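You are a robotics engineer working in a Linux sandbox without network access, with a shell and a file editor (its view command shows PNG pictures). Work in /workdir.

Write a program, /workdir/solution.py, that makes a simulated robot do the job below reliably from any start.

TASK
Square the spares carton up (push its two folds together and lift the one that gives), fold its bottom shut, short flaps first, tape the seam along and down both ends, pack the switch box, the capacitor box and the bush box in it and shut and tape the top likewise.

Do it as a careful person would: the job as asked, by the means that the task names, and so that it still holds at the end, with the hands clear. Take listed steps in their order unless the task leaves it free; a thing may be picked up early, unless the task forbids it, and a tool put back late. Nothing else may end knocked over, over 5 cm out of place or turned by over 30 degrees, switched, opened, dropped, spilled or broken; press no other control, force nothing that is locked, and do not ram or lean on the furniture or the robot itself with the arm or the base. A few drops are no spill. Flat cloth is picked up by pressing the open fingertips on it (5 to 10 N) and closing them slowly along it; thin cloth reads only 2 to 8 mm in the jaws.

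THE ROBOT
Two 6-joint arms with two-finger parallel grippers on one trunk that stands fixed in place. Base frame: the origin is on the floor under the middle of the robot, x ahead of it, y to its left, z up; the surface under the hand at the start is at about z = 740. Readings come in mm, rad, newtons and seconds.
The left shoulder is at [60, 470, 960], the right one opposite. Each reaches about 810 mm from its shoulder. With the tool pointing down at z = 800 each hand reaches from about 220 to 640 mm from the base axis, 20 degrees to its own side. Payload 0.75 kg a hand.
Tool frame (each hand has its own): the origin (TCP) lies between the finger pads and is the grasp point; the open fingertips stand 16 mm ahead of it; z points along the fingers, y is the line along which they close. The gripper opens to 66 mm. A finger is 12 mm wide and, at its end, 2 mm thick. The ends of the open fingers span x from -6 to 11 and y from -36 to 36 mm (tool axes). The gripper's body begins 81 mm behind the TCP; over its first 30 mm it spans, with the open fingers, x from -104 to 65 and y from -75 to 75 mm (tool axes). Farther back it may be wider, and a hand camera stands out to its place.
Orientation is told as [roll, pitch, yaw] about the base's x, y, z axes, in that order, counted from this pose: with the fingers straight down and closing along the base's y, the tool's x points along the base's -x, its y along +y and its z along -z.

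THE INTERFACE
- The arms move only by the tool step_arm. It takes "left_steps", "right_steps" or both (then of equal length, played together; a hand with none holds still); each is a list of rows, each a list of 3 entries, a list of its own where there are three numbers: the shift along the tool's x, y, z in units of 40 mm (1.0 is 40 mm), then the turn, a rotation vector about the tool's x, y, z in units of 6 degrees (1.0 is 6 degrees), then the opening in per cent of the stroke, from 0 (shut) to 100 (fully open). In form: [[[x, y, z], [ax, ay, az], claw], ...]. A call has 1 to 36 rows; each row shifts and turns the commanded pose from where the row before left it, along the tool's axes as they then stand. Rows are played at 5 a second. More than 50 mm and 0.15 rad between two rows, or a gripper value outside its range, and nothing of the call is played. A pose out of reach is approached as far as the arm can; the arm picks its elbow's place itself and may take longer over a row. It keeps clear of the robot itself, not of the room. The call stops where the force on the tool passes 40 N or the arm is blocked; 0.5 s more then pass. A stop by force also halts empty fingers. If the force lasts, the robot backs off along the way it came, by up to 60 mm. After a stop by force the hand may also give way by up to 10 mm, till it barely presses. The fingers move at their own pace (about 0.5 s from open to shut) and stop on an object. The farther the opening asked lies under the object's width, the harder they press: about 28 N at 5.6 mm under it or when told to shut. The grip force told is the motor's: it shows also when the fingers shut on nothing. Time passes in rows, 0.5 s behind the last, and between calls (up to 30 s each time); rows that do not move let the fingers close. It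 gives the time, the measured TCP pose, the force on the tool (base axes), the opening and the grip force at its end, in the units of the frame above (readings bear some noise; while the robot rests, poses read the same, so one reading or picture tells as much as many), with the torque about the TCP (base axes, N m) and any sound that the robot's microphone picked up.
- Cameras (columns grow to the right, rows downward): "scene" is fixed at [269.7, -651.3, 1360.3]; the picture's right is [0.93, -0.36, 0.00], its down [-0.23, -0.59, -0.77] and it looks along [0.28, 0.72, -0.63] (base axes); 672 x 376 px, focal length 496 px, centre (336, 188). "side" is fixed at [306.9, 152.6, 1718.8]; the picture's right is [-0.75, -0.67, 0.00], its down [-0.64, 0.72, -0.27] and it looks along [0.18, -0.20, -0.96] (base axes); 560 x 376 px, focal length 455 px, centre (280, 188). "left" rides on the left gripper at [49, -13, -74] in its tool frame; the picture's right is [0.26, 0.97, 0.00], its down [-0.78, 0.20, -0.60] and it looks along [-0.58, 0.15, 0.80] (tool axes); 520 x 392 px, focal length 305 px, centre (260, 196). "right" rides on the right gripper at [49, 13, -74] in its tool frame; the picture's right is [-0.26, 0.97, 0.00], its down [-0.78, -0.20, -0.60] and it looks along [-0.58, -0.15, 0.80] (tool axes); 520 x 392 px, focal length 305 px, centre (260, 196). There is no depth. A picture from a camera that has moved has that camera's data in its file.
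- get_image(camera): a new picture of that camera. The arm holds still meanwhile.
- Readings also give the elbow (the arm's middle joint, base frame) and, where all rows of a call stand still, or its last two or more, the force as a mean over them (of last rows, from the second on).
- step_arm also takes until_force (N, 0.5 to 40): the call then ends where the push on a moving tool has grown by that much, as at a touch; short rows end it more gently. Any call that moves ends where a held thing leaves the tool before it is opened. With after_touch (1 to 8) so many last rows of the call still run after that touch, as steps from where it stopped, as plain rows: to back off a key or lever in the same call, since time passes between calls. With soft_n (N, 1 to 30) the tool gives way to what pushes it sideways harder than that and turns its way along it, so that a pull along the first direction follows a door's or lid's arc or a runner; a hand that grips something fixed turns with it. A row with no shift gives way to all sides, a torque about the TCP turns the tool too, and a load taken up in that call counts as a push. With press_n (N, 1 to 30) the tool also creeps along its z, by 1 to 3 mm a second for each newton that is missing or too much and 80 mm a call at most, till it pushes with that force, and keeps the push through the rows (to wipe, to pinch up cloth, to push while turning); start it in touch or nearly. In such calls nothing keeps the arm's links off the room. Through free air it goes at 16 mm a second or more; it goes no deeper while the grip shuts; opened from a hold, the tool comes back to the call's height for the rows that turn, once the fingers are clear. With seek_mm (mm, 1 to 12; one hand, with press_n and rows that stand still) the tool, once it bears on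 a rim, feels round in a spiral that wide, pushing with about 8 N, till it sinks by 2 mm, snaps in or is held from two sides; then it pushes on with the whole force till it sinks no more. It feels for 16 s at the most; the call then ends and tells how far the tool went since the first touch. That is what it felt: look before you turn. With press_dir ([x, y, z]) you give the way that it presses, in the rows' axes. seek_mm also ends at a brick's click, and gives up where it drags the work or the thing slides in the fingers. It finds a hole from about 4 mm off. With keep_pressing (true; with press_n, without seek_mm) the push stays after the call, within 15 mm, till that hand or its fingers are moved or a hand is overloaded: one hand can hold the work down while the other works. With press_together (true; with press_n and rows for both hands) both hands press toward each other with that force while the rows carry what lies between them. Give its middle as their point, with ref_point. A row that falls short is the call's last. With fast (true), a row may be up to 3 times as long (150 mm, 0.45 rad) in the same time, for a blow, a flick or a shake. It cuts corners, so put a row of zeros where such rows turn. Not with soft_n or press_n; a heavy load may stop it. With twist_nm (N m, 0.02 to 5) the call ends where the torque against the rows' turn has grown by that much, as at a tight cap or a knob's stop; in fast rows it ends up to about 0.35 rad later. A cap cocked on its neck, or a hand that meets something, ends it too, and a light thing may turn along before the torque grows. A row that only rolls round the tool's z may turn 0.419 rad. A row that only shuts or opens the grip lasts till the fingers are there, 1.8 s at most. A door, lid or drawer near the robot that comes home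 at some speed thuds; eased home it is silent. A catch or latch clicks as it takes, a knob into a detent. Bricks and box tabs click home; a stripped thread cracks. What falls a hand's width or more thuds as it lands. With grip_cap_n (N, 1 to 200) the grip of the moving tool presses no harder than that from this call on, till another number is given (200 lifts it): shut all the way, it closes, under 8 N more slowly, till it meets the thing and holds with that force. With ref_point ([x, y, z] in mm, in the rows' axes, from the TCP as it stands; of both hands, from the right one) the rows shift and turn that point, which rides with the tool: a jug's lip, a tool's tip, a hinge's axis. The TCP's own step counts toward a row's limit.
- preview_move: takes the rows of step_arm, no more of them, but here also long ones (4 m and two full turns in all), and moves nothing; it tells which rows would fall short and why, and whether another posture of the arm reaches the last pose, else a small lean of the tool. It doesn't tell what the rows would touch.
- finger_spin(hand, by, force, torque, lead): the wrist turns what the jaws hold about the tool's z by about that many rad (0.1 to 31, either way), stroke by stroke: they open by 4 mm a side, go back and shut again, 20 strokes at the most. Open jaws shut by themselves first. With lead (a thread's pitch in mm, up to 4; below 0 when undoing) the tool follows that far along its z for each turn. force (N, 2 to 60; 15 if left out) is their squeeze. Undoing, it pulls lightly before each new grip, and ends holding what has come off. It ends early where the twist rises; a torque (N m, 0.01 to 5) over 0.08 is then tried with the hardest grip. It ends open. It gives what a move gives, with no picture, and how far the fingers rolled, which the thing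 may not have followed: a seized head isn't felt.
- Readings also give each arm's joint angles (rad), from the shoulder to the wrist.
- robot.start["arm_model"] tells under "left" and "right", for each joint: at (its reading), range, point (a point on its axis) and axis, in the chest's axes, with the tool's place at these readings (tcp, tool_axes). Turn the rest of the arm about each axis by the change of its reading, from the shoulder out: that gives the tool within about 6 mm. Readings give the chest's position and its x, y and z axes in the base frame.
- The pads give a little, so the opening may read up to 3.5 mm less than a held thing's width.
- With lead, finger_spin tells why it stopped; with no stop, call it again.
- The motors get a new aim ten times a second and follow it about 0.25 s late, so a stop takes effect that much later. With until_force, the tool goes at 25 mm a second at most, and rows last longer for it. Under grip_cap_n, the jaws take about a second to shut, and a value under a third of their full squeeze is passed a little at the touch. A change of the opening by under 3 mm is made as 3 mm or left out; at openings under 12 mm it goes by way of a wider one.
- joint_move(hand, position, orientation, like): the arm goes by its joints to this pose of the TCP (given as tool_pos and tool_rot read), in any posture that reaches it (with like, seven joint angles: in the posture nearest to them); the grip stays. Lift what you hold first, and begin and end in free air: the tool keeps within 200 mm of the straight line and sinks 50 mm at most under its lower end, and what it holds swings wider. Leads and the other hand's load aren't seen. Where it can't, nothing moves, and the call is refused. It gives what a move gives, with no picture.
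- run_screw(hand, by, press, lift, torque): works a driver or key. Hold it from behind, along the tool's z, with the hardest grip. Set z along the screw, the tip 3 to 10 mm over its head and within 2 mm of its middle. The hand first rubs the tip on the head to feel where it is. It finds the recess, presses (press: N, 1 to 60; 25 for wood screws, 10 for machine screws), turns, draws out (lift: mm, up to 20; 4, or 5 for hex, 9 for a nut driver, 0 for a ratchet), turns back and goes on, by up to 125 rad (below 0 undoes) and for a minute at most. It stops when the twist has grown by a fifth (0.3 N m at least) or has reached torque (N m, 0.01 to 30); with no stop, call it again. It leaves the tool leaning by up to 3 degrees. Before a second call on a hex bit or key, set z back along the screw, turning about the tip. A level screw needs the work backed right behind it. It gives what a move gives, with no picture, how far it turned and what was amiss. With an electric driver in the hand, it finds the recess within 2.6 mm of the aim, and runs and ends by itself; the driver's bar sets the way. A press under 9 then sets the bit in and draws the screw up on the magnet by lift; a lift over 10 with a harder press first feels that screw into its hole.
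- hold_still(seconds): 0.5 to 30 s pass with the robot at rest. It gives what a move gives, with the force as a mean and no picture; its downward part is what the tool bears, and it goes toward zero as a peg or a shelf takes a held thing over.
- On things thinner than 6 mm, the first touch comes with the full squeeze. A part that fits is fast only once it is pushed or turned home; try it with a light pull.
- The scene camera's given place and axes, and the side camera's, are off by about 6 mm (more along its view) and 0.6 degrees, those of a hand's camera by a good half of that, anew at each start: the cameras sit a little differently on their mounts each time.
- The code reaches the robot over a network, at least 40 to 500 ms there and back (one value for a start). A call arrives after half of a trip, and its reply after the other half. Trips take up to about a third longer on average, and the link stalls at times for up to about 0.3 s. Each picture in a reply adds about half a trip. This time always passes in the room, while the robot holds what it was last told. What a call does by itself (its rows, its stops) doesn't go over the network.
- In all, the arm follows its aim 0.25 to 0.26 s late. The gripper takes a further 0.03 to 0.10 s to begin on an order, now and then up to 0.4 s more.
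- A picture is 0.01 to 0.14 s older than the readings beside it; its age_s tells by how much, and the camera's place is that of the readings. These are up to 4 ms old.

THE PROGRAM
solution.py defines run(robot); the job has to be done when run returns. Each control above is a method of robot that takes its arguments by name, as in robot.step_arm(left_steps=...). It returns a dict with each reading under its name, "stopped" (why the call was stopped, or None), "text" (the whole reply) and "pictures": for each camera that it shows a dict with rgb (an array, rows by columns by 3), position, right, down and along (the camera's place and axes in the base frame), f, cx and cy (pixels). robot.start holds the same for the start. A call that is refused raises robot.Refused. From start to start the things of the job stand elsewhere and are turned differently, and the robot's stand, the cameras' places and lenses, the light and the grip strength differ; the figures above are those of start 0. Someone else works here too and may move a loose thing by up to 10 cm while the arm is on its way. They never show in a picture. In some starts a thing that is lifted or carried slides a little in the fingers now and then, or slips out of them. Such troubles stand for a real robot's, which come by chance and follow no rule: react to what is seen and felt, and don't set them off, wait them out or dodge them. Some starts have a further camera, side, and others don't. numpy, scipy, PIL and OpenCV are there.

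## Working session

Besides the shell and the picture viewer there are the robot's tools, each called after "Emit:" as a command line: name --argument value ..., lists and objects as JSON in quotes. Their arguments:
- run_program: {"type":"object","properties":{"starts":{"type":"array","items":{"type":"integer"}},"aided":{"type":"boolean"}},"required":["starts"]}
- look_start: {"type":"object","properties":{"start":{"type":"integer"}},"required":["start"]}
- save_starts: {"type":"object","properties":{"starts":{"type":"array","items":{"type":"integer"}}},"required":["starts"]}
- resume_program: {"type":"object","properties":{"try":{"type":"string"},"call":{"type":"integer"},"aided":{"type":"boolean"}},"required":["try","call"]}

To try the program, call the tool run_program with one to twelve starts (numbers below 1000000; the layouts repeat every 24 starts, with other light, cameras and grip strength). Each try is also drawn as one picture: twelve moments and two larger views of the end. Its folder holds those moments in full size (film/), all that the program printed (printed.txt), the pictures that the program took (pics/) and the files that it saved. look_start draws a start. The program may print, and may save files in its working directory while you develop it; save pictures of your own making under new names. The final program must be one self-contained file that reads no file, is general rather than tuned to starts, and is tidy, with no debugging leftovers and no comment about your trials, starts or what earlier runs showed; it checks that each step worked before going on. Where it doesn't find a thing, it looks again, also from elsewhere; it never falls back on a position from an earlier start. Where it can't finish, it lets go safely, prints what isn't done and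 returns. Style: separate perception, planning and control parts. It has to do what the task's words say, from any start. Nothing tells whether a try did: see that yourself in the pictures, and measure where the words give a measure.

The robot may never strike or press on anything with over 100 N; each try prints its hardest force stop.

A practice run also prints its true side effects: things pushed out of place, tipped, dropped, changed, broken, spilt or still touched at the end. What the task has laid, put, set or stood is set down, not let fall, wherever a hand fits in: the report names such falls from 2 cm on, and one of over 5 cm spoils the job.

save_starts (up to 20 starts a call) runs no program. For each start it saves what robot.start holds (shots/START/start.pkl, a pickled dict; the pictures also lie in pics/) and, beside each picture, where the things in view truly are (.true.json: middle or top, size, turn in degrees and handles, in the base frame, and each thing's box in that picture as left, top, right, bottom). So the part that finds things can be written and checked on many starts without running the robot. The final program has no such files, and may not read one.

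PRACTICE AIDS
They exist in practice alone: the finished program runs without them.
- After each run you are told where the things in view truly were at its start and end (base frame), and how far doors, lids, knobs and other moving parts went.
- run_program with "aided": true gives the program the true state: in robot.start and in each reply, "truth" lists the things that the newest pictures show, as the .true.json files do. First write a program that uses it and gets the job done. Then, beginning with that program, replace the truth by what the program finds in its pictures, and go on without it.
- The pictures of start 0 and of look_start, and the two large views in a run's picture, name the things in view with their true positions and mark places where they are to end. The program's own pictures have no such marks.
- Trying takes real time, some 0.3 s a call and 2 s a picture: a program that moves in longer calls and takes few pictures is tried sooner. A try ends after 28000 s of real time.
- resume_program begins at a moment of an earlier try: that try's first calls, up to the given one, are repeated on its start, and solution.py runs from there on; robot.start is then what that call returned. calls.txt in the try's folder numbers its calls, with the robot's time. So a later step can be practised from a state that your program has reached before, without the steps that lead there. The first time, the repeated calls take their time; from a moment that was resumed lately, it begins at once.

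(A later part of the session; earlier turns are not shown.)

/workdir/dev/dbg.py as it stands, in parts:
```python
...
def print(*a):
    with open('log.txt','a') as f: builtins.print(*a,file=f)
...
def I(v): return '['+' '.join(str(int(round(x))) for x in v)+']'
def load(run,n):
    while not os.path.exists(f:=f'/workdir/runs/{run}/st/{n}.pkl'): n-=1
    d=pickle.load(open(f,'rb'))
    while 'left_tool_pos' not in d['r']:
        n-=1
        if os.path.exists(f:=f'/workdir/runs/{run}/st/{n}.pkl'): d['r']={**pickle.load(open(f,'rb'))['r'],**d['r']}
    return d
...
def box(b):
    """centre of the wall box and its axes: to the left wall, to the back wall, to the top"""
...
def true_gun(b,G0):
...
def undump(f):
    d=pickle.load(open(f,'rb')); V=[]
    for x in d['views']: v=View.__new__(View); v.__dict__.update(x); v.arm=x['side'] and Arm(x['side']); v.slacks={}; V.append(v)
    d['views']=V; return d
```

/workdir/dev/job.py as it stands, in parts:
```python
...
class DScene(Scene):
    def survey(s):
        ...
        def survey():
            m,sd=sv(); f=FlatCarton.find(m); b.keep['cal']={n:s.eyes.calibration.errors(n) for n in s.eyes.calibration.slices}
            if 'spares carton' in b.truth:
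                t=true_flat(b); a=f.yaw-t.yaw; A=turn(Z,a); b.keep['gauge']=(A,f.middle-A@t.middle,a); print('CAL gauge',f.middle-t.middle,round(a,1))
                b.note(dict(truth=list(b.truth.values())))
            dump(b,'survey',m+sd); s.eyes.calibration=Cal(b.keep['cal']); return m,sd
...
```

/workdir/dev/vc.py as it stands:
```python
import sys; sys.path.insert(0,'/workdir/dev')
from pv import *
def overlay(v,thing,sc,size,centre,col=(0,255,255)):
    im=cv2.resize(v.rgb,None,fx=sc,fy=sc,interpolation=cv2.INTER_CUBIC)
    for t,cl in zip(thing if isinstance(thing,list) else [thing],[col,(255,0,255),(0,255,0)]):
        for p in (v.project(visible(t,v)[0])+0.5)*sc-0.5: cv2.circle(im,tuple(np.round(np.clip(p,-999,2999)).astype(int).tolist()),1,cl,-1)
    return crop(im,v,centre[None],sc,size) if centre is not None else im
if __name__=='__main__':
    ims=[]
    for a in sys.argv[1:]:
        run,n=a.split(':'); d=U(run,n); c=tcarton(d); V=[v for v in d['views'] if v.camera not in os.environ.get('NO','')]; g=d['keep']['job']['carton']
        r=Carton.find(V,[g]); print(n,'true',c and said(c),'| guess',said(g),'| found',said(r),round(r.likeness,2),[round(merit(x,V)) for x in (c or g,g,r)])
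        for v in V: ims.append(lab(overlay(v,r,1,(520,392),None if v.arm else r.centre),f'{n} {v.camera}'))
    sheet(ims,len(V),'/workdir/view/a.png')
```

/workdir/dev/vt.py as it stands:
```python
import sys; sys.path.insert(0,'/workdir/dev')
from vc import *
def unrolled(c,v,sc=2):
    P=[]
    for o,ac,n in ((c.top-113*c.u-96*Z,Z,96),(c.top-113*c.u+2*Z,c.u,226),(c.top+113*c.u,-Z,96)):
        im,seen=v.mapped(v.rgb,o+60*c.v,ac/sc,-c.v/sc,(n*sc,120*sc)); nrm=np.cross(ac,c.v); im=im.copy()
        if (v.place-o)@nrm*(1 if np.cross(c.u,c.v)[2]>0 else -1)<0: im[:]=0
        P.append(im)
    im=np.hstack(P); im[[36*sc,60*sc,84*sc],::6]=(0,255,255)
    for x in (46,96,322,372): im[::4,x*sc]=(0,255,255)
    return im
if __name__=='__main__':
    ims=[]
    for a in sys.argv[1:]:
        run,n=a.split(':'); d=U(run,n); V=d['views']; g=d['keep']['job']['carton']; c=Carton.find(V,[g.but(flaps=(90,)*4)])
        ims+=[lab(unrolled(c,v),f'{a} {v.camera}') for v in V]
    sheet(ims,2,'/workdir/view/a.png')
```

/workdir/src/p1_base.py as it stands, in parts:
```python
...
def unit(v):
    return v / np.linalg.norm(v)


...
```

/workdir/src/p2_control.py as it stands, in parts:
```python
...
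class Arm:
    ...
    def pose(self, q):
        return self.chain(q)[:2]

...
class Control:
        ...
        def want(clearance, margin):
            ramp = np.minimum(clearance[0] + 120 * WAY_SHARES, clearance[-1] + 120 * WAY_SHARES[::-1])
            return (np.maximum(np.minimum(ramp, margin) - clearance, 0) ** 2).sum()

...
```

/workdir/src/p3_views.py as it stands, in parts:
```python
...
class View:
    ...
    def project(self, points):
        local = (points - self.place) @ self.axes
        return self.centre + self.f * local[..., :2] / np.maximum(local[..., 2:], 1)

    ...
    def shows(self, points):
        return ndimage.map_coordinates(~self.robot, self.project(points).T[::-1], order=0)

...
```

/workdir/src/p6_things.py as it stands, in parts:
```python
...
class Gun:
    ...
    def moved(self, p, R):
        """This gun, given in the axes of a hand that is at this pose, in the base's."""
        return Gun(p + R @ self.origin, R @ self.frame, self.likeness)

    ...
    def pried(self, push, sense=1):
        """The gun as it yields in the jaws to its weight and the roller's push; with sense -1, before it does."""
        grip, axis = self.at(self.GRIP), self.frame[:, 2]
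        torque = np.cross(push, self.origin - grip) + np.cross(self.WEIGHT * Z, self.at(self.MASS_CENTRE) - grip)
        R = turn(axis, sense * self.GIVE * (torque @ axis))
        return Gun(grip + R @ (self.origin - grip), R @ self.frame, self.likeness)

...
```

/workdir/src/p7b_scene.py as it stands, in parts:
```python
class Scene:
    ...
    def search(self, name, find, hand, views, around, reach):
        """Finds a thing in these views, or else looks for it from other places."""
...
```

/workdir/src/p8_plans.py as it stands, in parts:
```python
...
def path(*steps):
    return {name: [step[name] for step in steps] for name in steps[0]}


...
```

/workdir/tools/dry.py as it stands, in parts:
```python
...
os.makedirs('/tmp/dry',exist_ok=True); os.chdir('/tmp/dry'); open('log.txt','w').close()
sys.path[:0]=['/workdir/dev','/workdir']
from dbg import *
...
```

View /workdir/view/a.png

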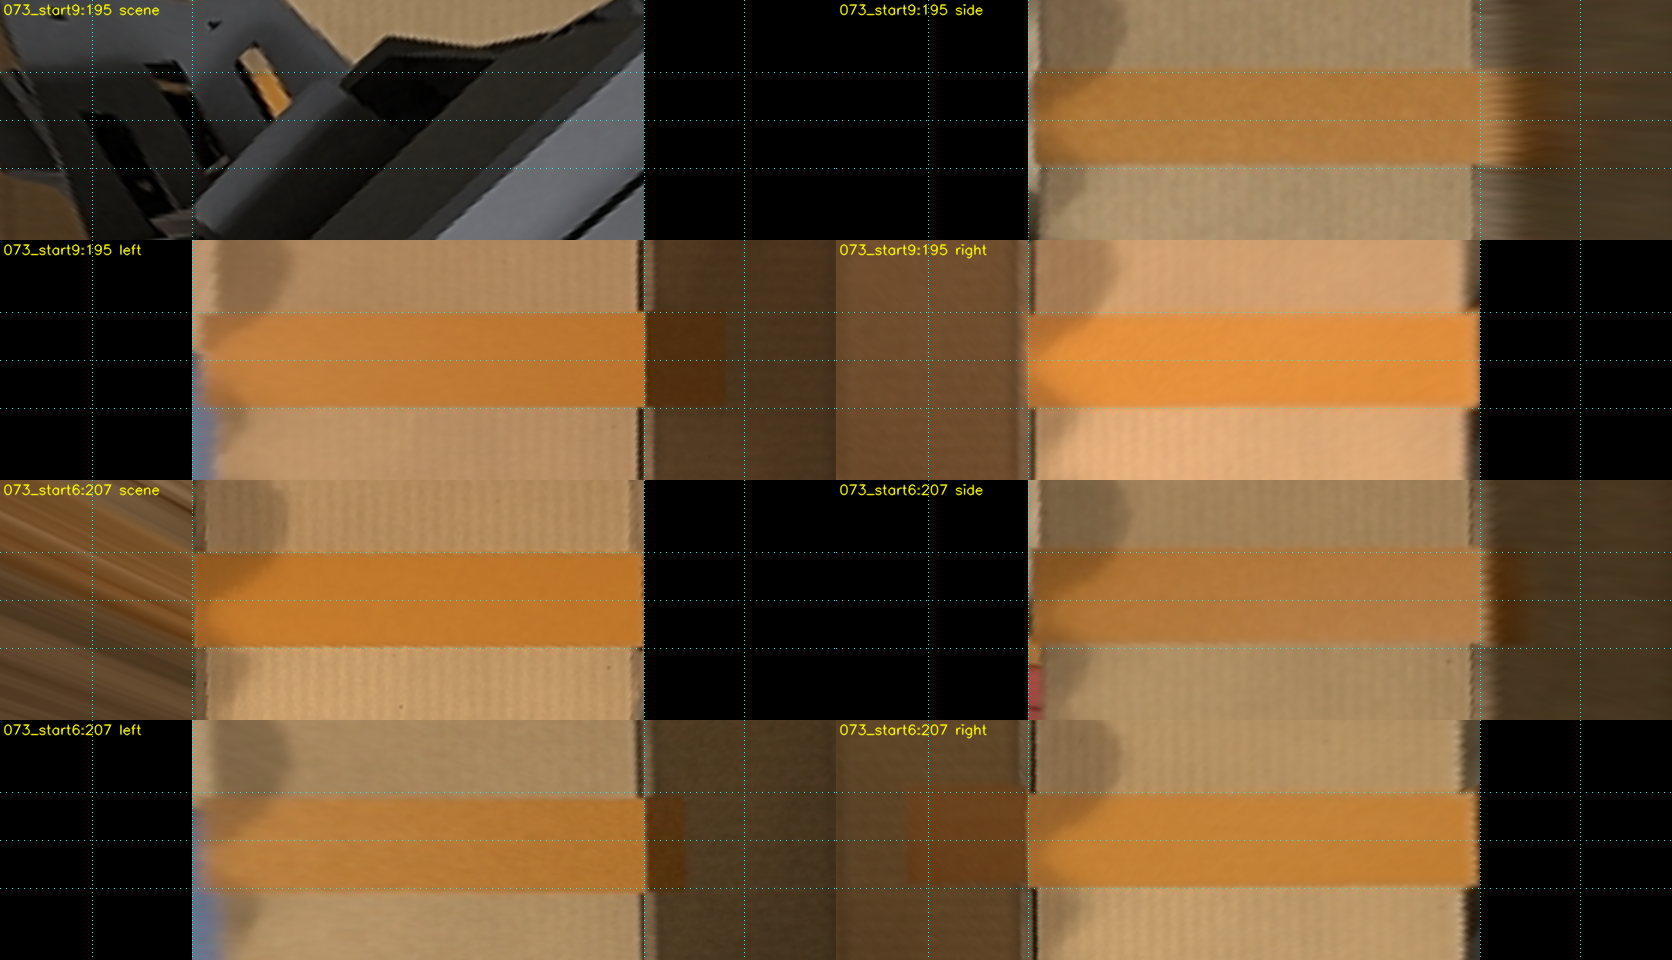

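```bash
cd /workdir; cat > dev/tr.py <<'E'
"""true roller track: tr.py run from to"""
import sys; sys.path.insert(0,'/workdir/dev')
import os; os.chdir('/tmp')
from job import *
import builtins
P=builtins.print
run=sys.argv[1]; prev=None
for n in range(int(sys.argv[2]),int(sys.argv[3])+1):
    d=pickle.load(open(f'/workdir/runs/{run}/st/{n}.pkl','rb')); J=d['keep']['job']; r=d['r']
    if not J['held'] or r['t']==prev: continue
    prev=r['t']; h=d['hands']['right']; c=J['carton']; held=J['held']
    A=np.column_stack([c.u,c.v,Z]); g=held.moved(h['p'],h['R']); gp=g.pried(h['push'])
    arm=Arm(-1); want=held.moved(*arm.pose(h['q'])).pried(h['push'])
    lean=lambda G: np.degrees(np.arctan2(-G[:,0]@c.u,-G[2,0]))
    s=f"#{n} want{I((want.origin-c.top)@A)} l{lean(want.frame):.0f} push{I(h['push']@A)} model{I((gp.origin-c.top)@A)} l{lean(gp.frame):.0f} F{I(h['force']@A)}"
    class B: fresh={t['name'].replace('spares carton ','') for t in r.get('truth') or []}; truth=d['truth']
    t=true_gun(B,gp.frame); bx=box(B); top=bx[0]+48*Z if bx else c.top
    if t: s+=f"  TRUE{I((t[0]-top)@A)} l{lean(t[1]):.0f}"
    if bx: s+=f" box{I((top-c.top)@A)}"
    m=re.search(r'heard: ([^\n]*)',r.get('text',''))
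    P(s,m.group(1) if m else '')
E
python3 dev/tr.py 073_start9 163 183;  python3 dev/tr.py 073_start6 175 195; python3 dev/tr.py 073_start11 164 184
```

```text
#163 want[-160 0 -56] l-0 push[0 0 0] model[-156 1 -64] l-1 F[-3 5 -3]  TRUE[-155 4 -59] l-0 box[0 0 0] 
#168 want[-128 -1 -51] l0 push[5 0 0] model[-123 4 -53] l-0 F[0 -5 -5]  TRUE[-128 7 -55] l2 box[0 0 0] 
#169 want[-128 -3 -15] l0 push[5 0 1] model[-121 3 -20] l-1 F[-5 1 -7]  TRUE[-125 4 -22] l2 box[0 0 0] 
#170 want[-105 -5 27] l-0 push[0 0 0] model[-104 -4 20] l-0 F[-1 2 -4]  TRUE[-108 -5 18] l2 box[0 0 0] 
#171 want[-104 -2 19] l0 push[1 0 -6] model[-102 1 16] l-0 F[-3 1 5]  TRUE[-105 -1 14] l1 box[0 0 0] rip
#172 want[-3 -2 19] l5 push[1 0 -6] model[1 -2 16] l5 F[-2 2 4]  TRUE[-1 -4 14] l6 box[0 0 0] rip, rip, rip
#173 want[-3 -2 19] l5 push[1 0 -6] model[1 -2 15] l5 F[-1 3 3]  TRUE[-1 -4 14] l6 box[-1 0 0] 
#174 want[-3 -2 19] l5 push[1 0 -6] model[1 -2 16] l5 F[-1 2 2]  TRUE[-1 -4 14] l6 box[-1 0 0] 
#175 want[78 -1 18] l42 push[1 0 -6] model[79 -1 16] l42 F[-3 -3 1]  TRUE[79 -3 14] l41 box[-1 0 0] rip, rip, rip
#176 want[78 -1 18] l42 push[1 0 -6] model[80 -1 15] l42 F[-1 -3 2]  TRUE[79 -3 14] l42 box[-1 -1 0] 
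#177 want[114 0 18] l54 push[1 0 -6] model[124 -6 3] l52 F[-4 -4 -5]  TRUE[127 -5 -3] l50 box[-1 -1 0] rip
#178 want[139 4 1] l55 push[0 0 0] model[141 5 0] l55 F[1 1 -3]  TRUE[133 7 4] l57 box[-1 -1 0] 
#179 want[122 1 2] l55 push[-5 0 0] model[128 5 0] l55 F[7 2 -2]  TRUE[125 4 1] l55 box[-1 -1 0] rip
#180 want[122 -3 -49] l55 push[-5 0 -1] model[124 0 -53] l55 F[4 -1 -2]  TRUE[125 0 -55] l54 box[-2 -1 0] rip
#181 want[125 -2 -43] l33 push[-5 0 0] model[130 -1 -51] l33 F[7 3 -7]  TRUE[131 -2 -51] l32 box[-2 -1 0] snap
#182 want[127 -2 -35] l24 push[-5 0 0] model[132 -1 -42] l24 F[8 4 -5]  TRUE[135 -2 -43] l23 box[-2 -1 0] 
#183 want[117 -2 135] l15 push[0 0 0] model[116 -3 130] l15 F[-1 -3 -7]  TRUE[131 -3 128] l11 box[-2 -1 0] 
#175 want[-160 0 -56] l-0 push[0 0 0] model[-157 0 -61] l-1 F[-4 5 -4]  TRUE[-156 1 -60] l-1 box[0 2 0] 
#180 want[-127 0 -53] l0 push[5 0 0] model[-122 1 -56] l-1 F[-1 -3 -6]  TRUE[-125 2 -59] l1 box[-1 1 0] 
#181 want[-127 -1 -17] l0 push[5 0 1] model[-122 1 -22] l-1 F[-6 2 -4]  TRUE[-125 4 -26] l1 box[-1 1 0] rip
#182 want[-104 -1 26] l-0 push[0 0 0] model[-103 -1 19] l-0 F[-3 5 -2]  TRUE[-112 3 15] l3 box[-1 1 0] rip
#183 want[-103 -1 17] l0 push[1 0 -6] model[-108 -1 12] l1 F[-4 4 3]  TRUE[-118 2 8] l4 box[0 2 0] rip
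#184 want[-2 0 17] l5 push[1 0 -6] model[-1 3 18] l5 F[-1 4 4]  TRUE[-7 -3 14] l7 box[0 2 0] rip
#185 want[-2 0 17] l5 push[1 0 -6] model[-1 3 19] l5 F[-2 2 5]  TRUE[-7 -3 14] l7 box[0 2 0] 
#186 want[-2 0 17] l5 push[1 0 -6] model[-1 2 18] l5 F[-2 2 4]  TRUE[-7 -3 14] l7 box[0 2 0] 
#187 want[79 -1 17] l42 push[1 0 -6] model[78 -3 14] l42 F[-3 -4 2]  TRUE[71 -6 15] l43 box[0 2 0] rip, rip
#188 want[79 -1 17] l42 push[1 0 -6] model[79 -2 13] l42 F[-2 -3 0]  TRUE[71 -6 15] l43 box[0 1 1] 
#189 want[114 1 17] l54 push[1 0 -6] model[121 -2 10] l53 F[1 -1 -2]  TRUE[118 -4 7] l52 box[0 0 1] rip, rip
#190 want[140 2 -1] l55 push[0 0 0] model[142 3 -2] l54 F[1 0 -2]  TRUE[130 0 4] l57 box[0 0 1] 
#191 want[122 0 0] l55 push[-5 0 0] model[106 5 1] l56 F[2 3 -3]  TRUE[91 -3 14] l61 box[-2 1 0] rip
#192 want[122 -3 -51] l55 push[-5 0 -1] model[100 9 -27] l59 F[2 3 7]  TRUE[71 -12 14] l74 box[-2 1 0] rip, rip
#193 want[126 -9 -44] l33 push[-5 0 0] model[101 4 -19] l37 F[2 3 7]  TRUE[50 -22 17] l55 box[-2 1 1] 
#194 want[128 -12 -36] l24 push[-5 0 0] model[101 3 -11] l28 F[2 4 9]  TRUE[47 -23 15] l46 box[-2 1 1] 
#195 want[118 -14 133] l15 push[0 0 0] model[118 -15 129] l15 F[0 -1 -7]  TRUE[121 -31 120] l14 box[-2 1 1] snap
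#164 want[-160 0 -56] l-0 push[0 0 0] model[-157 2 -62] l-1 F[-3 5 -3]  TRUE[-159 1 -61] l0 box[0 -2 0] 
#169 want[-127 -1 -52] l0 push[5 0 0] model[-130 -2 -56] l0 F[-3 -4 -6]  TRUE[-127 2 -52] l0 box[0 -2 0] 
#170 want[-128 0 -16] l0 push[5 0 1] model[-128 1 -22] l-0 F[-5 -1 -7]  TRUE[-127 4 -19] l0 box[0 -2 0] rip
#171 want[-104 -1 27] l-0 push[0 0 0] model[-104 -1 21] l-0 F[-3 6 -3]  TRUE[-108 4 22] l1 box[0 -2 0] rip
#172 want[-103 0 18] l0 push[1 0 -6] model[-100 0 13] l-0 F[-3 4 2]  TRUE[-102 -2 14] l0 box[0 -2 0] 
#173 want[-2 1 18] l5 push[1 0 -6] model[3 -2 11] l4 F[-2 4 1]  TRUE[0 3 14] l5 box[0 -2 0] rip, rip
#174 want[-2 1 18] l5 push[1 0 -6] model[3 -1 12] l4 F[-1 5 2]  TRUE[1 1 14] l5 box[0 -1 0] rip
#175 want[-2 1 18] l5 push[1 0 -6] model[3 -2 11] l4 F[-1 3 1]  TRUE[-1 1 14] l5 box[0 0 0] 
#176 want[78 2 18] l42 push[1 0 -6] model[80 2 15] l42 F[-2 -3 2]  TRUE[85 2 14] l40 box[0 -1 1] rip, rip
#177 want[78 2 18] l42 push[1 0 -6] model[80 2 16] l42 F[-2 -3 1]  TRUE[87 5 14] l39 box[0 -3 0] 
#178 want[114 1 18] l54 push[1 0 -6] model[124 -7 0] l52 F[-2 -2 -5]  TRUE[133 -5 -5] l49 box[0 -3 1] rip
#179 want[140 5 1] l55 push[0 0 0] model[142 7 0] l55 F[0 0 -3]  TRUE[139 9 6] l56 box[0 -3 1] 
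#180 want[122 1 1] l55 push[-4 0 0] model[108 3 2] l56 F[1 4 -4]  TRUE[99 4 14] l60 box[-1 -3 0] 
#181 want[122 -1 -50] l55 push[-4 0 -1] model[98 10 -18] l60 F[2 0 10]  TRUE[80 8 13] l71 box[-1 -3 0] rip
#182 want[125 -8 -43] l33 push[-4 0 0] model[101 8 -13] l37 F[3 3 9]  TRUE[67 5 15] l50 box[-1 -3 0] rip
#183 want[128 -14 -35] l24 push[-4 0 0] model[101 4 -7] l28 F[2 1 10]  TRUE[63 1 14] l40 box[-1 -3 0] 
#184 want[118 -16 134] l15 push[0 0 0] model[117 -17 129] l15 F[0 -1 -7]  TRUE[119 -14 132] l14 box[-1 -3 0] rip, snap
```

```bash
cd /workdir; cat > dev/tails.py <<'E'
"""tails.py run...: tape tail lengths in every look at a sealed carton"""
import sys; sys.path.insert(0,'/workdir/dev')
import os; os.chdir('/tmp')
from job import *
import builtins
P=builtins.print
def tails(c,V):
    out=[]
    for side in (-1,1):
        s=''
        for depth in range(10,96,10):
            spot=c.top+side*113*c.u-(depth-5*(depth%20==0)+ 5*(depth%20==0)-5)*Z; pts=spot+np.outer((-14,-8,8,14,-44,-36,36,44),c.v); C=[]
            for v in V:
                if unit(v.place-spot)@(side*c.u)>0.2 and v.shows(pts).all():
                    x,y=np.round(v.project(pts)).astype(int).T; r,_,b=cv2.blur(v.rgb,(3,3))[y,x].T+8.0; C.append(np.median(np.log(r/b)[:4])-np.median(np.log(r/b)[4:]))
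            s+='?' if not C else '#' if max(C)>0.2 else '.'
        out.append(s)
    return out
if __name__=='__main__':
  for run in sys.argv[1:]:
    for f in sorted(glob.glob(f'/workdir/runs/{run}/obs/*_look.pkl')):
        n=int(f.split('/')[-1][:3]); c=pickle.load(open(f'/workdir/runs/{run}/st/{n}.pkl','rb'))['keep']['job']['carton']
        if c and c.sealed: P(run,n,*tails(c,undump(f)['views']))
E
python3 dev/tails.py 073_start{9,6,19,1,11}; python3 dev/tr.py 073_start19 164 184 | cut -c1-130;  python3 dev/tr.py 073_start1 165 186 | cut -c1-130
```

```text
073_start9 195 ......... ####.....
073_start9 244 ......... ####.....
073_start9 293 ......... ####.....
073_start9 342 ......... ####.....
073_start9 355 ......... ####.....
073_start6 207 ######... ##.......
073_start6 256 ######... ###......
073_start6 305 ######... ###......
073_start6 354 ######... ###......
073_start19 196 #..###... ##.......
073_start19 245 #..###... ##.......
073_start19 294 #...##... ##.......
073_start19 343 #..###... ##.......
073_start19 392 #..###... ##.......
073_start1 198 ######... ##.......
073_start1 249 ######... ##.......
073_start1 300 ######... ##.......
073_start1 351 ######... ##.......
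073_start1 402 ######... ##.......
073_start11 196 ######... .........
073_start11 245 ######... .........
073_start11 294 ######... .........
073_start11 343 ######... .........
073_start11 392 ######... ##.......
#164 want[-160 0 -56] l-0 push[0 0 0] model[-155 0 -61] l-1 F[-4 6 -3]  TRUE[-158 3 -58] l-0 box[1 0 0] 
#169 want[-129 0 -53] l0 push[5 0 0] model[-126 3 -55] l-0 F[-2 -3 -5]  TRUE[-126 4 -51] l0 box[1 0 0] 
#170 want[-129 -2 -17] l0 push[5 0 1] model[-124 1 -22] l-1 F[-5 1 -7]  TRUE[-125 2 -18] l0 box[1 0 0] rip
#171 want[-106 -3 26] l-0 push[0 0 0] model[-102 -3 20] l-1 F[-2 6 -2]  TRUE[-105 -5 22] l0 box[1 0 0] rip
#172 want[-105 -1 17] l0 push[1 0 -6] model[-100 -1 11] l-1 F[-2 3 2]  TRUE[-104 -3 14] l0 box[1 0 0] rip
#173 want[-4 0 17] l5 push[1 0 -6] model[2 -2 10] l4 F[-2 5 1]  TRUE[3 -3 14] l4 box[1 0 0] rip, rip
#174 want[-4 0 17] l5 push[1 0 -6] model[2 -2 11] l4 F[-1 4 2]  TRUE[1 -4 14] l5 box[1 0 0] rip
#175 want[-4 0 17] l5 push[1 0 -6] model[2 -2 10] l4 F[-1 4 2]  TRUE[0 -4 13] l5 box[1 0 0] 
#176 want[77 1 17] l42 push[1 0 -6] model[79 1 15] l42 F[-2 -4 2]  TRUE[84 0 14] l40 box[1 0 0] rip, rip
#177 want[77 1 17] l42 push[1 0 -6] model[80 2 15] l42 F[-3 -2 2]  TRUE[85 0 14] l40 box[1 -1 0] 
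#178 want[113 0 17] l54 push[1 0 -6] model[123 -8 -1] l52 F[-4 -4 -5]  TRUE[130 -6 -5] l48 box[1 -1 1] rip
#179 want[138 6 0] l55 push[0 0 0] model[140 6 0] l55 F[1 2 -3]  TRUE[136 7 5] l56 box[1 -1 1] 
#180 want[121 2 0] l55 push[-4 0 0] model[106 7 5] l56 F[0 3 -2]  TRUE[100 4 15] l59 box[0 -1 1] rip
#181 want[121 -3 -51] l55 push[-4 0 -1] model[99 11 -25] l59 F[1 2 7]  TRUE[73 -7 16] l72 box[0 -1 1] rip
#182 want[124 -10 -44] l33 push[-4 0 0] model[101 6 -17] l37 F[3 4 8]  TRUE[56 -15 15] l52 box[0 -1 1] rip
#183 want[126 -15 -36] l24 push[-4 0 0] model[100 2 -10] l27 F[2 5 8]  TRUE[51 -20 15] l43 box[0 -1 1] 
#184 want[116 -16 133] l15 push[0 0 0] model[115 -19 133] l15 F[-1 -3 -7]  TRUE[122 -30 133] l12 box[0 -1 1] snap
#165 want[-160 0 -56] l-0 push[0 0 0] model[-160 -1 -61] l-0 F[-3 5 -3]  TRUE[-158 -3 -59] l0 box[-1 0 0] 
#170 want[-125 1 -53] l0 push[5 0 0] model[-129 0 -55] l1 F[-3 -3 -4]  TRUE[-125 3 -51] l0 box[-1 0 0] 
#171 want[-125 1 -17] l0 push[5 0 1] model[-127 2 -25] l0 F[-5 0 -6]  TRUE[-126 3 -23] l1 box[-1 0 0] rip
#172 want[-102 -1 25] l-0 push[0 0 0] model[-102 -2 20] l-0 F[-3 5 -2]  TRUE[-107 2 21] l2 box[-1 0 0] rip
#173 want[-101 1 17] l0 push[1 0 -6] model[-100 -1 13] l-0 F[-2 3 3]  TRUE[-102 -3 14] l1 box[-1 0 0] rip
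#174 want[0 1 17] l5 push[1 0 -6] model[3 1 13] l4 F[-1 4 3]  TRUE[1 0 14] l5 box[-1 0 0] rip, rip, rip
#175 want[0 1 17] l5 push[1 0 -6] model[3 1 13] l5 F[-2 4 3]  TRUE[0 4 14] l5 box[0 1 0] 
#176 want[0 1 17] l5 push[1 0 -6] model[3 1 13] l5 F[-2 3 1]  TRUE[1 3 14] l5 box[0 1 0] 
#177 want[81 1 16] l42 push[1 0 -6] model[79 0 16] l42 F[-2 -2 2]  TRUE[85 0 13] l40 box[0 1 0] rip, rip
#178 want[81 1 16] l42 push[1 0 -6] model[79 0 17] l42 F[-2 -3 2]  TRUE[85 1 13] l40 box[0 0 0] 
#179 want[117 1 16] l54 push[1 0 -6] model[124 -7 -3] l52 F[-4 -4 -6]  TRUE[130 -5 -8] l49 box[-1 0 1] rip
#180 want[142 6 -1] l55 push[0 0 0] model[143 6 -1] l55 F[1 1 -2]  TRUE[137 5 4] l56 box[-1 0 0] 
#181 want[125 2 0] l55 push[-4 0 0] model[124 5 2] l56 F[6 2 -2]  TRUE[116 4 9] l58 box[-1 0 0] rip
#182 want[125 -2 -51] l55 push[-4 0 -1] model[137 16 -20] l58 F[13 3 13]  TRUE[117 3 9] l68 box[-1 0 0] 
#183 want[128 -13 -45] l33 push[-4 0 0] model[131 -7 -31] l33 F[7 1 4]  TRUE[127 -25 -24] l35 box[-1 0 0] snap
#184 want[130 -9 -37] l24 push[-4 0 0] model[133 -2 -28] l25 F[7 2 3]  TRUE[126 -24 -21] l27 box[-1 0 1] 
#185 want[120 -7 133] l15 push[0 0 0] model[119 -10 128] l15 F[0 -3 -7]  TRUE[120 -35 135] l16 box[-1 0 0] 
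#186 want[120 -7 133] l15 push[0 0 0] model[119 -10 129] l15 F[0 -2 -6]  TRUE[115 -36 136] l16 box[2 2 0] 
```

```bash
cd /workdir; grep -n -A32 'def lay_tape' /tmp/p9_old.py | tail -16; grep -n 'heard' runs/070_start9/log.txt | head -30 | cut -c1-60 | tr '\n' ' '; python3 dev/vt.py 073_start19:196 073_start19:294
```

```text
249-        self.swing({"right": [rolling(self.carton, self.held, *station) for station in (
250-            (-180, 20, 0), (-125, -55, -8), (-125, 14, 0), (20, 14, 20), (125, 12, 55), (125, -60, 62),
251-            (132, -60, 33))]}, 25, 5)
252-        roll((-160, -56, 0), step=18)
253-        self.confirm_grip()
254-        roll((-130, -56, 0), (-125, -56, 0, 5))
255-        roll((-125, -20, 0, 5, 1))
256-        roll((-125, 2, 0, 5, 1), (-125, 12, 0, 3, 1), (-122, 22, 0), (-102, 22, 0))
257-        roll((-101, 13.5, 0, 1, -6))
258-        roll((-70, 13.5, 0, 1, -6), (-30, 13.5, 3, 1, -6), (0, 13.5, 5, 1, -6), step=9)
259-        left(on_long_flaps, (70, 5), (110, 60), (170, 80), step=15)
260-        self.swing({"left": [beside_seam(self.carton, 100, 55), beside_seam(self.carton, 0, 1)]})
261-        roll((40, 13.5, 22, 1, -6), (80, 13.5, 42, 1, -6), step=10)
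262-        left(beside_seam, (50, 45), (0, 20), (0, 2, 12))
263-        roll((116, 13.5, 54, 1, -6))
264-        roll((119, 16, 55), (142, 12, 55), (142, -4, 55))
10:   SOUND heard: rip 13:   SOUND heard: rip 16:   SOUND heard: rip 19:   SOUND heard: rip, rip, rip 24:   SOUND heard: rip, rip 28:   SOUND heard: rip 33:   SOUND heard: rip 36:   SOUND heard: rip 39:   SOUND heard: snap 169:   SOUND heard: rip 172:   SOUND heard: rip, snap, rip 175:   SOUND heard: rip 178:   SOUND heard: rip 181:   SOUND heard: rip, rip, rip 186:   SOUND heard: rip, rip, rip 190:   SOUND heard: rip, rip 195:   SOUND heard: rip 198:   SOUND heard: rip 201:   SOUND heard: snap 
```

View /workdir/view/a.png

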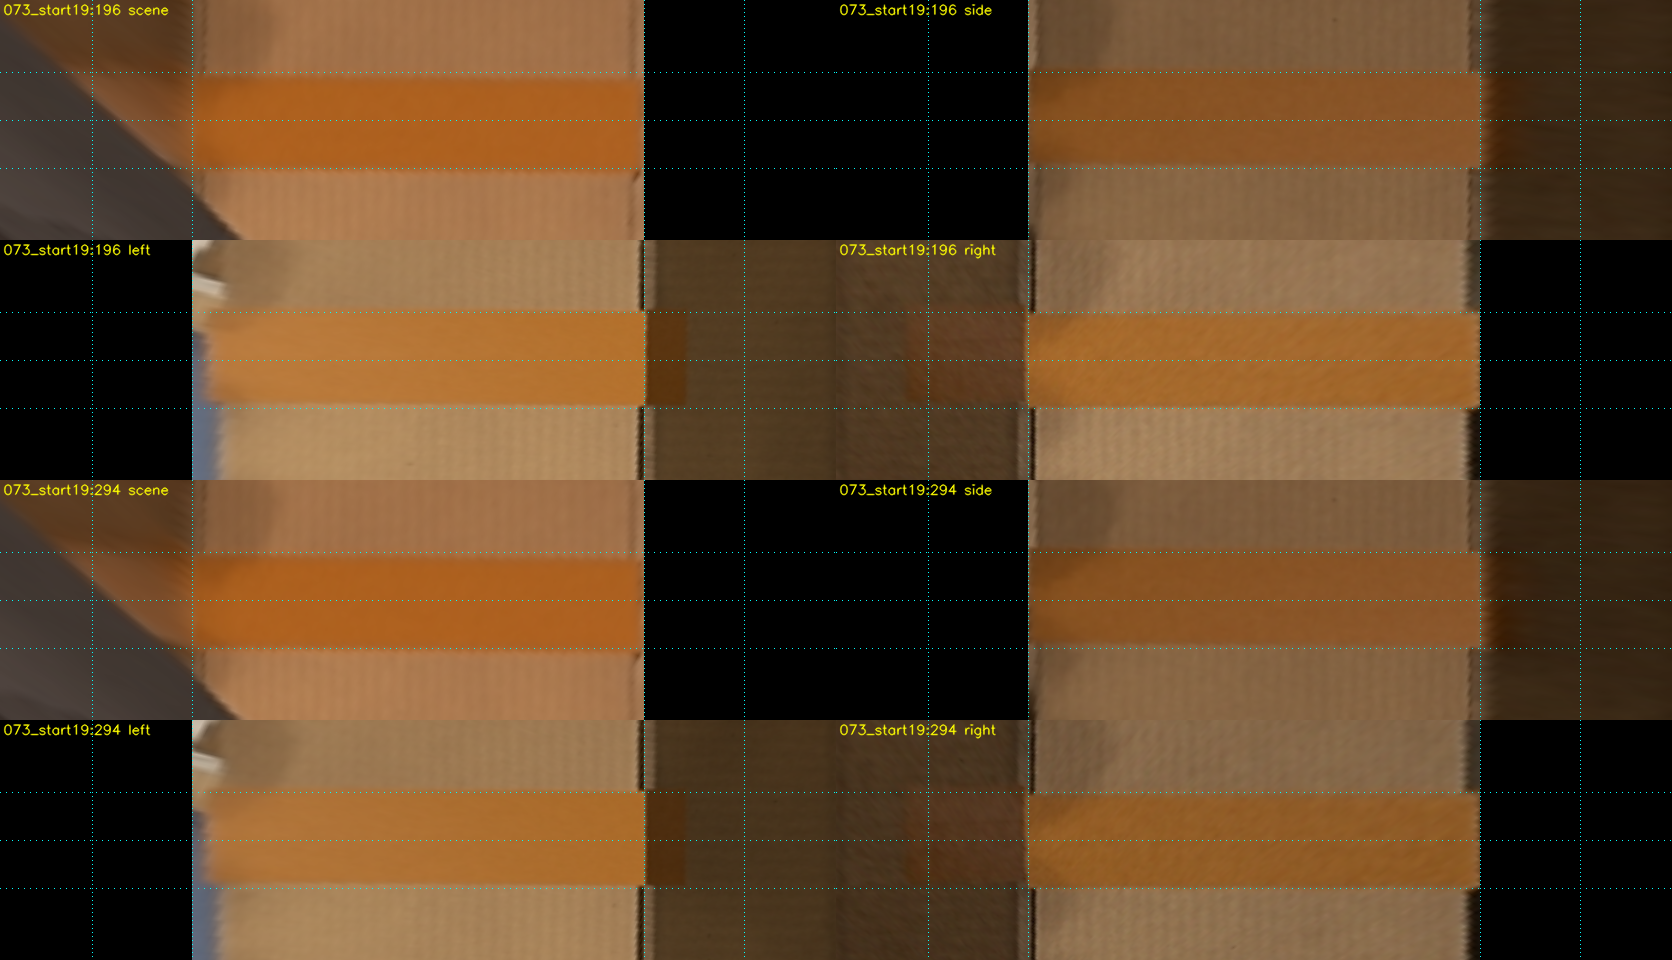

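```bash
cd /workdir; sed -n 264,275p /tmp/p9_old.py; ls runs/070_start9/obs | tr '\n' ' '; sed -i "s/s+='?' if not C else '#' if max(C)>0.2 else '.'/s+=(' ?' if not C else f' {max(C)*100:2.0f}') if os.environ.get('NUM') else '?' if not C else '#' if max(C)>0.1 else '.'/" dev/tails.py; NUM=1 python3 dev/tails.py 073_start{9,6,19,1,11} | awk '{if(!s[$1]++)print}'
```

```text
        roll((119, 16, 55), (142, 12, 55), (142, -4, 55))
        roll((129, -4, 55), (125, -4, 55, -4.5))
        roll((125, -48, 55, -4.5, -1))
        roll((128, -44, 33, -4.5))
        roll((130, -40, 24, -4.5))
        roll((155, -44, 28), (165, 50, 25), (120, 130, 15), step=15)
        left(beside_seam, (0, 30), (100, 70))
        roll((0, 110, 0), step=25)

    # Packing

    def pack(self, kind):
170_clay_tape.pkl 178_grip.pkl 220_taped.pkl 226_cslide.pkl 235_slid.pkl 241_clay_down.pkl 252_laid.pkl 259_cstand_up.pkl 270_standing.pkl 276_cspread.pkl 285_cspread.pkl 294_spread.pkl 300_cbox.pkl 309_packed.pkl 314_cbox.pkl 323_packed.pkl 328_cbox.pkl 337_packed.pkl 342_full.pkl 348_cfold_shorts.pkl 358_shorts.pkl 364_cfold_longs.pkl 378_longs.pkl 384_cslide.pkl 393_slid.pkl 398_cgun.pkl 407_grip.pkl 412_clay_tape.pkl 420_grip.pkl 462_taped.pkl 073_start9 195   2  0  1  0  0  1  1 -2  0  71 57 57 58 -1 -1 -1  1 -0
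073_start6 207  50 42 38 42 40 40  3  0 -1  80 63 18  4 -0 -0  1  3  4
073_start19 196  27 15 20 22 25 31  5  1  2  80 66 17  5  0  1 -1  2  3
073_start1 198  70 75 76 74 78 70  7  0  0  82 65  0  1 -1 -4  0  3 -0
073_start11 196  32 27 29 34 30 24  2 -3  1  -2  1 -1  1  1  1  1  0 -1
```

```bash
cd /workdir; python3 - <<'E'
import sys; sys.path.insert(0,'/workdir/dev')
from job import *
import builtins
d=pickle.load(open('/workdir/runs/073_start9/st/172.pkl','rb')); builtins.print([k for k in d['r'] if k!='truth']); builtins.print(d['r']['text'][:1500]); builtins.print({k:v for k,v in d['r'].items() if 'hear' in k or 'sound' in k})
E
sed -n '/STEP tape the seam from call 146/,/STEP tape the seam from call 157/p' runs/073_start6/log.txt | cut -c1-120 | head -5; grep GUN runs/073_start{6,7}/log.txt | head -12 | cut -c1-90; ls runs/073_start7/obs | grep -A3 147_ ; cat dev/tthings.py | head -30
```

```text
['stopped', 'text', 't', 'left_tool_pos', 'left_tool_rot', 'left_contact_force', 'left_wrist_torque', 'left_opening', 'left_grasp_force', 'left_joint angles', 'left_elbow', 'right_tool_pos', 'right_tool_rot', 'right_contact_force', 'right_wrist_torque', 'right_opening', 'right_grasp_force', 'right_joint angles', 'right_elbow', "right joints allow a turn about the tool's z of", 'chest position', 'chest axes', 'heard']
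t: 310.6
left_tool_pos: [326.7, -50.7, 929.2]
left_tool_rot: [0.033, -0.599, -0.566]
left_contact_force: [-0.2, 1.5, 17.4]
left_wrist_torque: [0.08, -0.07, 0.0]
left_opening: 65.0
left_grasp_force: 0.1
left_joint angles: [1.223, 0.557, 0.0, 1.316, -0.51, 0.862, 0.925]
left_elbow: [130.9, 273.0, 1183.2]
right_tool_pos: [401.2, -108.4, 1116.9]
right_tool_rot: [-0.112, -0.707, 1.08]
right_contact_force: [2.8, 1.0, 3.5]
right_wrist_torque: [-0.04, 0.13, 0.01]
right_opening: 21.9
right_grasp_force: 21.2
right_joint angles: [0.78, 0.026, 0.0, 1.513, 0.11, 0.897, -0.298]
right_elbow: [108.0, -423.0, 1257.9]
right joints allow a turn about the tool's z of: [3.316, -2.618]
chest position: [0.0, 0.1, 959.9]
chest axes: [[1.0, 0.0, 0.0002], [0.0, 1.0, -0.0001], [-0.0002, 0.0001, 1.0]]
heard: rip, rip, rip
{'heard': 'rip, rip, rip'}
STEP tape the seam from call 146 t285
tape the seam
#147 294s |r [394 -323 803] e[-1 0 -3] F[-2 -1 2] || [386 -108 864] y54 w[0 0 -100] a90 B[52 51 87 87] T[0 0 - 0]
GUN [589 -334] 11.7 0.25 err [1 2]
  cut short: the tape gun was moved
runs/073_start6/log.txt:GUN [585 -333] 7.2 0.27 err [-3 -11]
runs/073_start6/log.txt:GUN [589 -334] 11.7 0.25 err [1 2]
runs/073_start6/log.txt:GUN [589 -334] 11.7 0.23 err [1 1]
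runs/073_start6/log.txt:GUN [598 -338] 9.9 0.25 err [1 2]
runs/073_start6/log.txt:GUN [603 -337] 10.1 0.24 err [1 2]
runs/073_start6/log.txt:GUN [613 -334] 9.9 0.23 err [1 4]
runs/073_start7/log.txt:GUN [580 -388] 2.9 0.34 err [-1 -1]
runs/073_start7/log.txt:GUN [578 -391] 1.4 0.25 err [-3 -4]
runs/073_start7/log.txt:GUN [579 -389] 2.4 0.29 err [-2 -2]
runs/073_start7/log.txt:GUN [578 -390] 1.7 0.26 err [-3 -4]
runs/073_start7/log.txt:GUN [578 -390] 1.8 0.27 err [-3 -4]
runs/073_start7/log.txt:GUN [575 -396] -1.2 0.22 err [-6 -9]
147_look.pkl
151_confirm_gun.pkl
155_search.pkl
162_look.pkl
import sys; sys.path.insert(0,'/workdir/dev')
from vc import *
for f in sorted(glob.glob('/workdir/runs/06[157]_start*/obs/*survey.pkl')):
    d=undump(f); V=[v for v in d['views'] if v.camera not in os.environ.get('NO','')]; b=B_(d); t=time.time()
    g=Gun.find(V,vec(470,-50,740),480); s=f"{f[14:25]} gun {I(g.origin[:2])} L{g.likeness:.2f}"
    if 'red tape gun' in b.truth: tg=lying_gun(b); s+=f" e{(g.origin-tg.origin)[:2]} {wrap(bearing(g.frame[:,0])-bearing(tg.frame[:,0])):.1f}"
    for k in BOXES:
        x=Box.find(k,V,vec(470,-50,744),480); tx=true_box(b,k); s+=f" | {(x.top-tx.top)[:2]} {wrap(x.yaw-tx.yaw,180):.1f} L{x.likeness:.2f}"
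    print(s,round(time.time()-t,1),flush=True)
```

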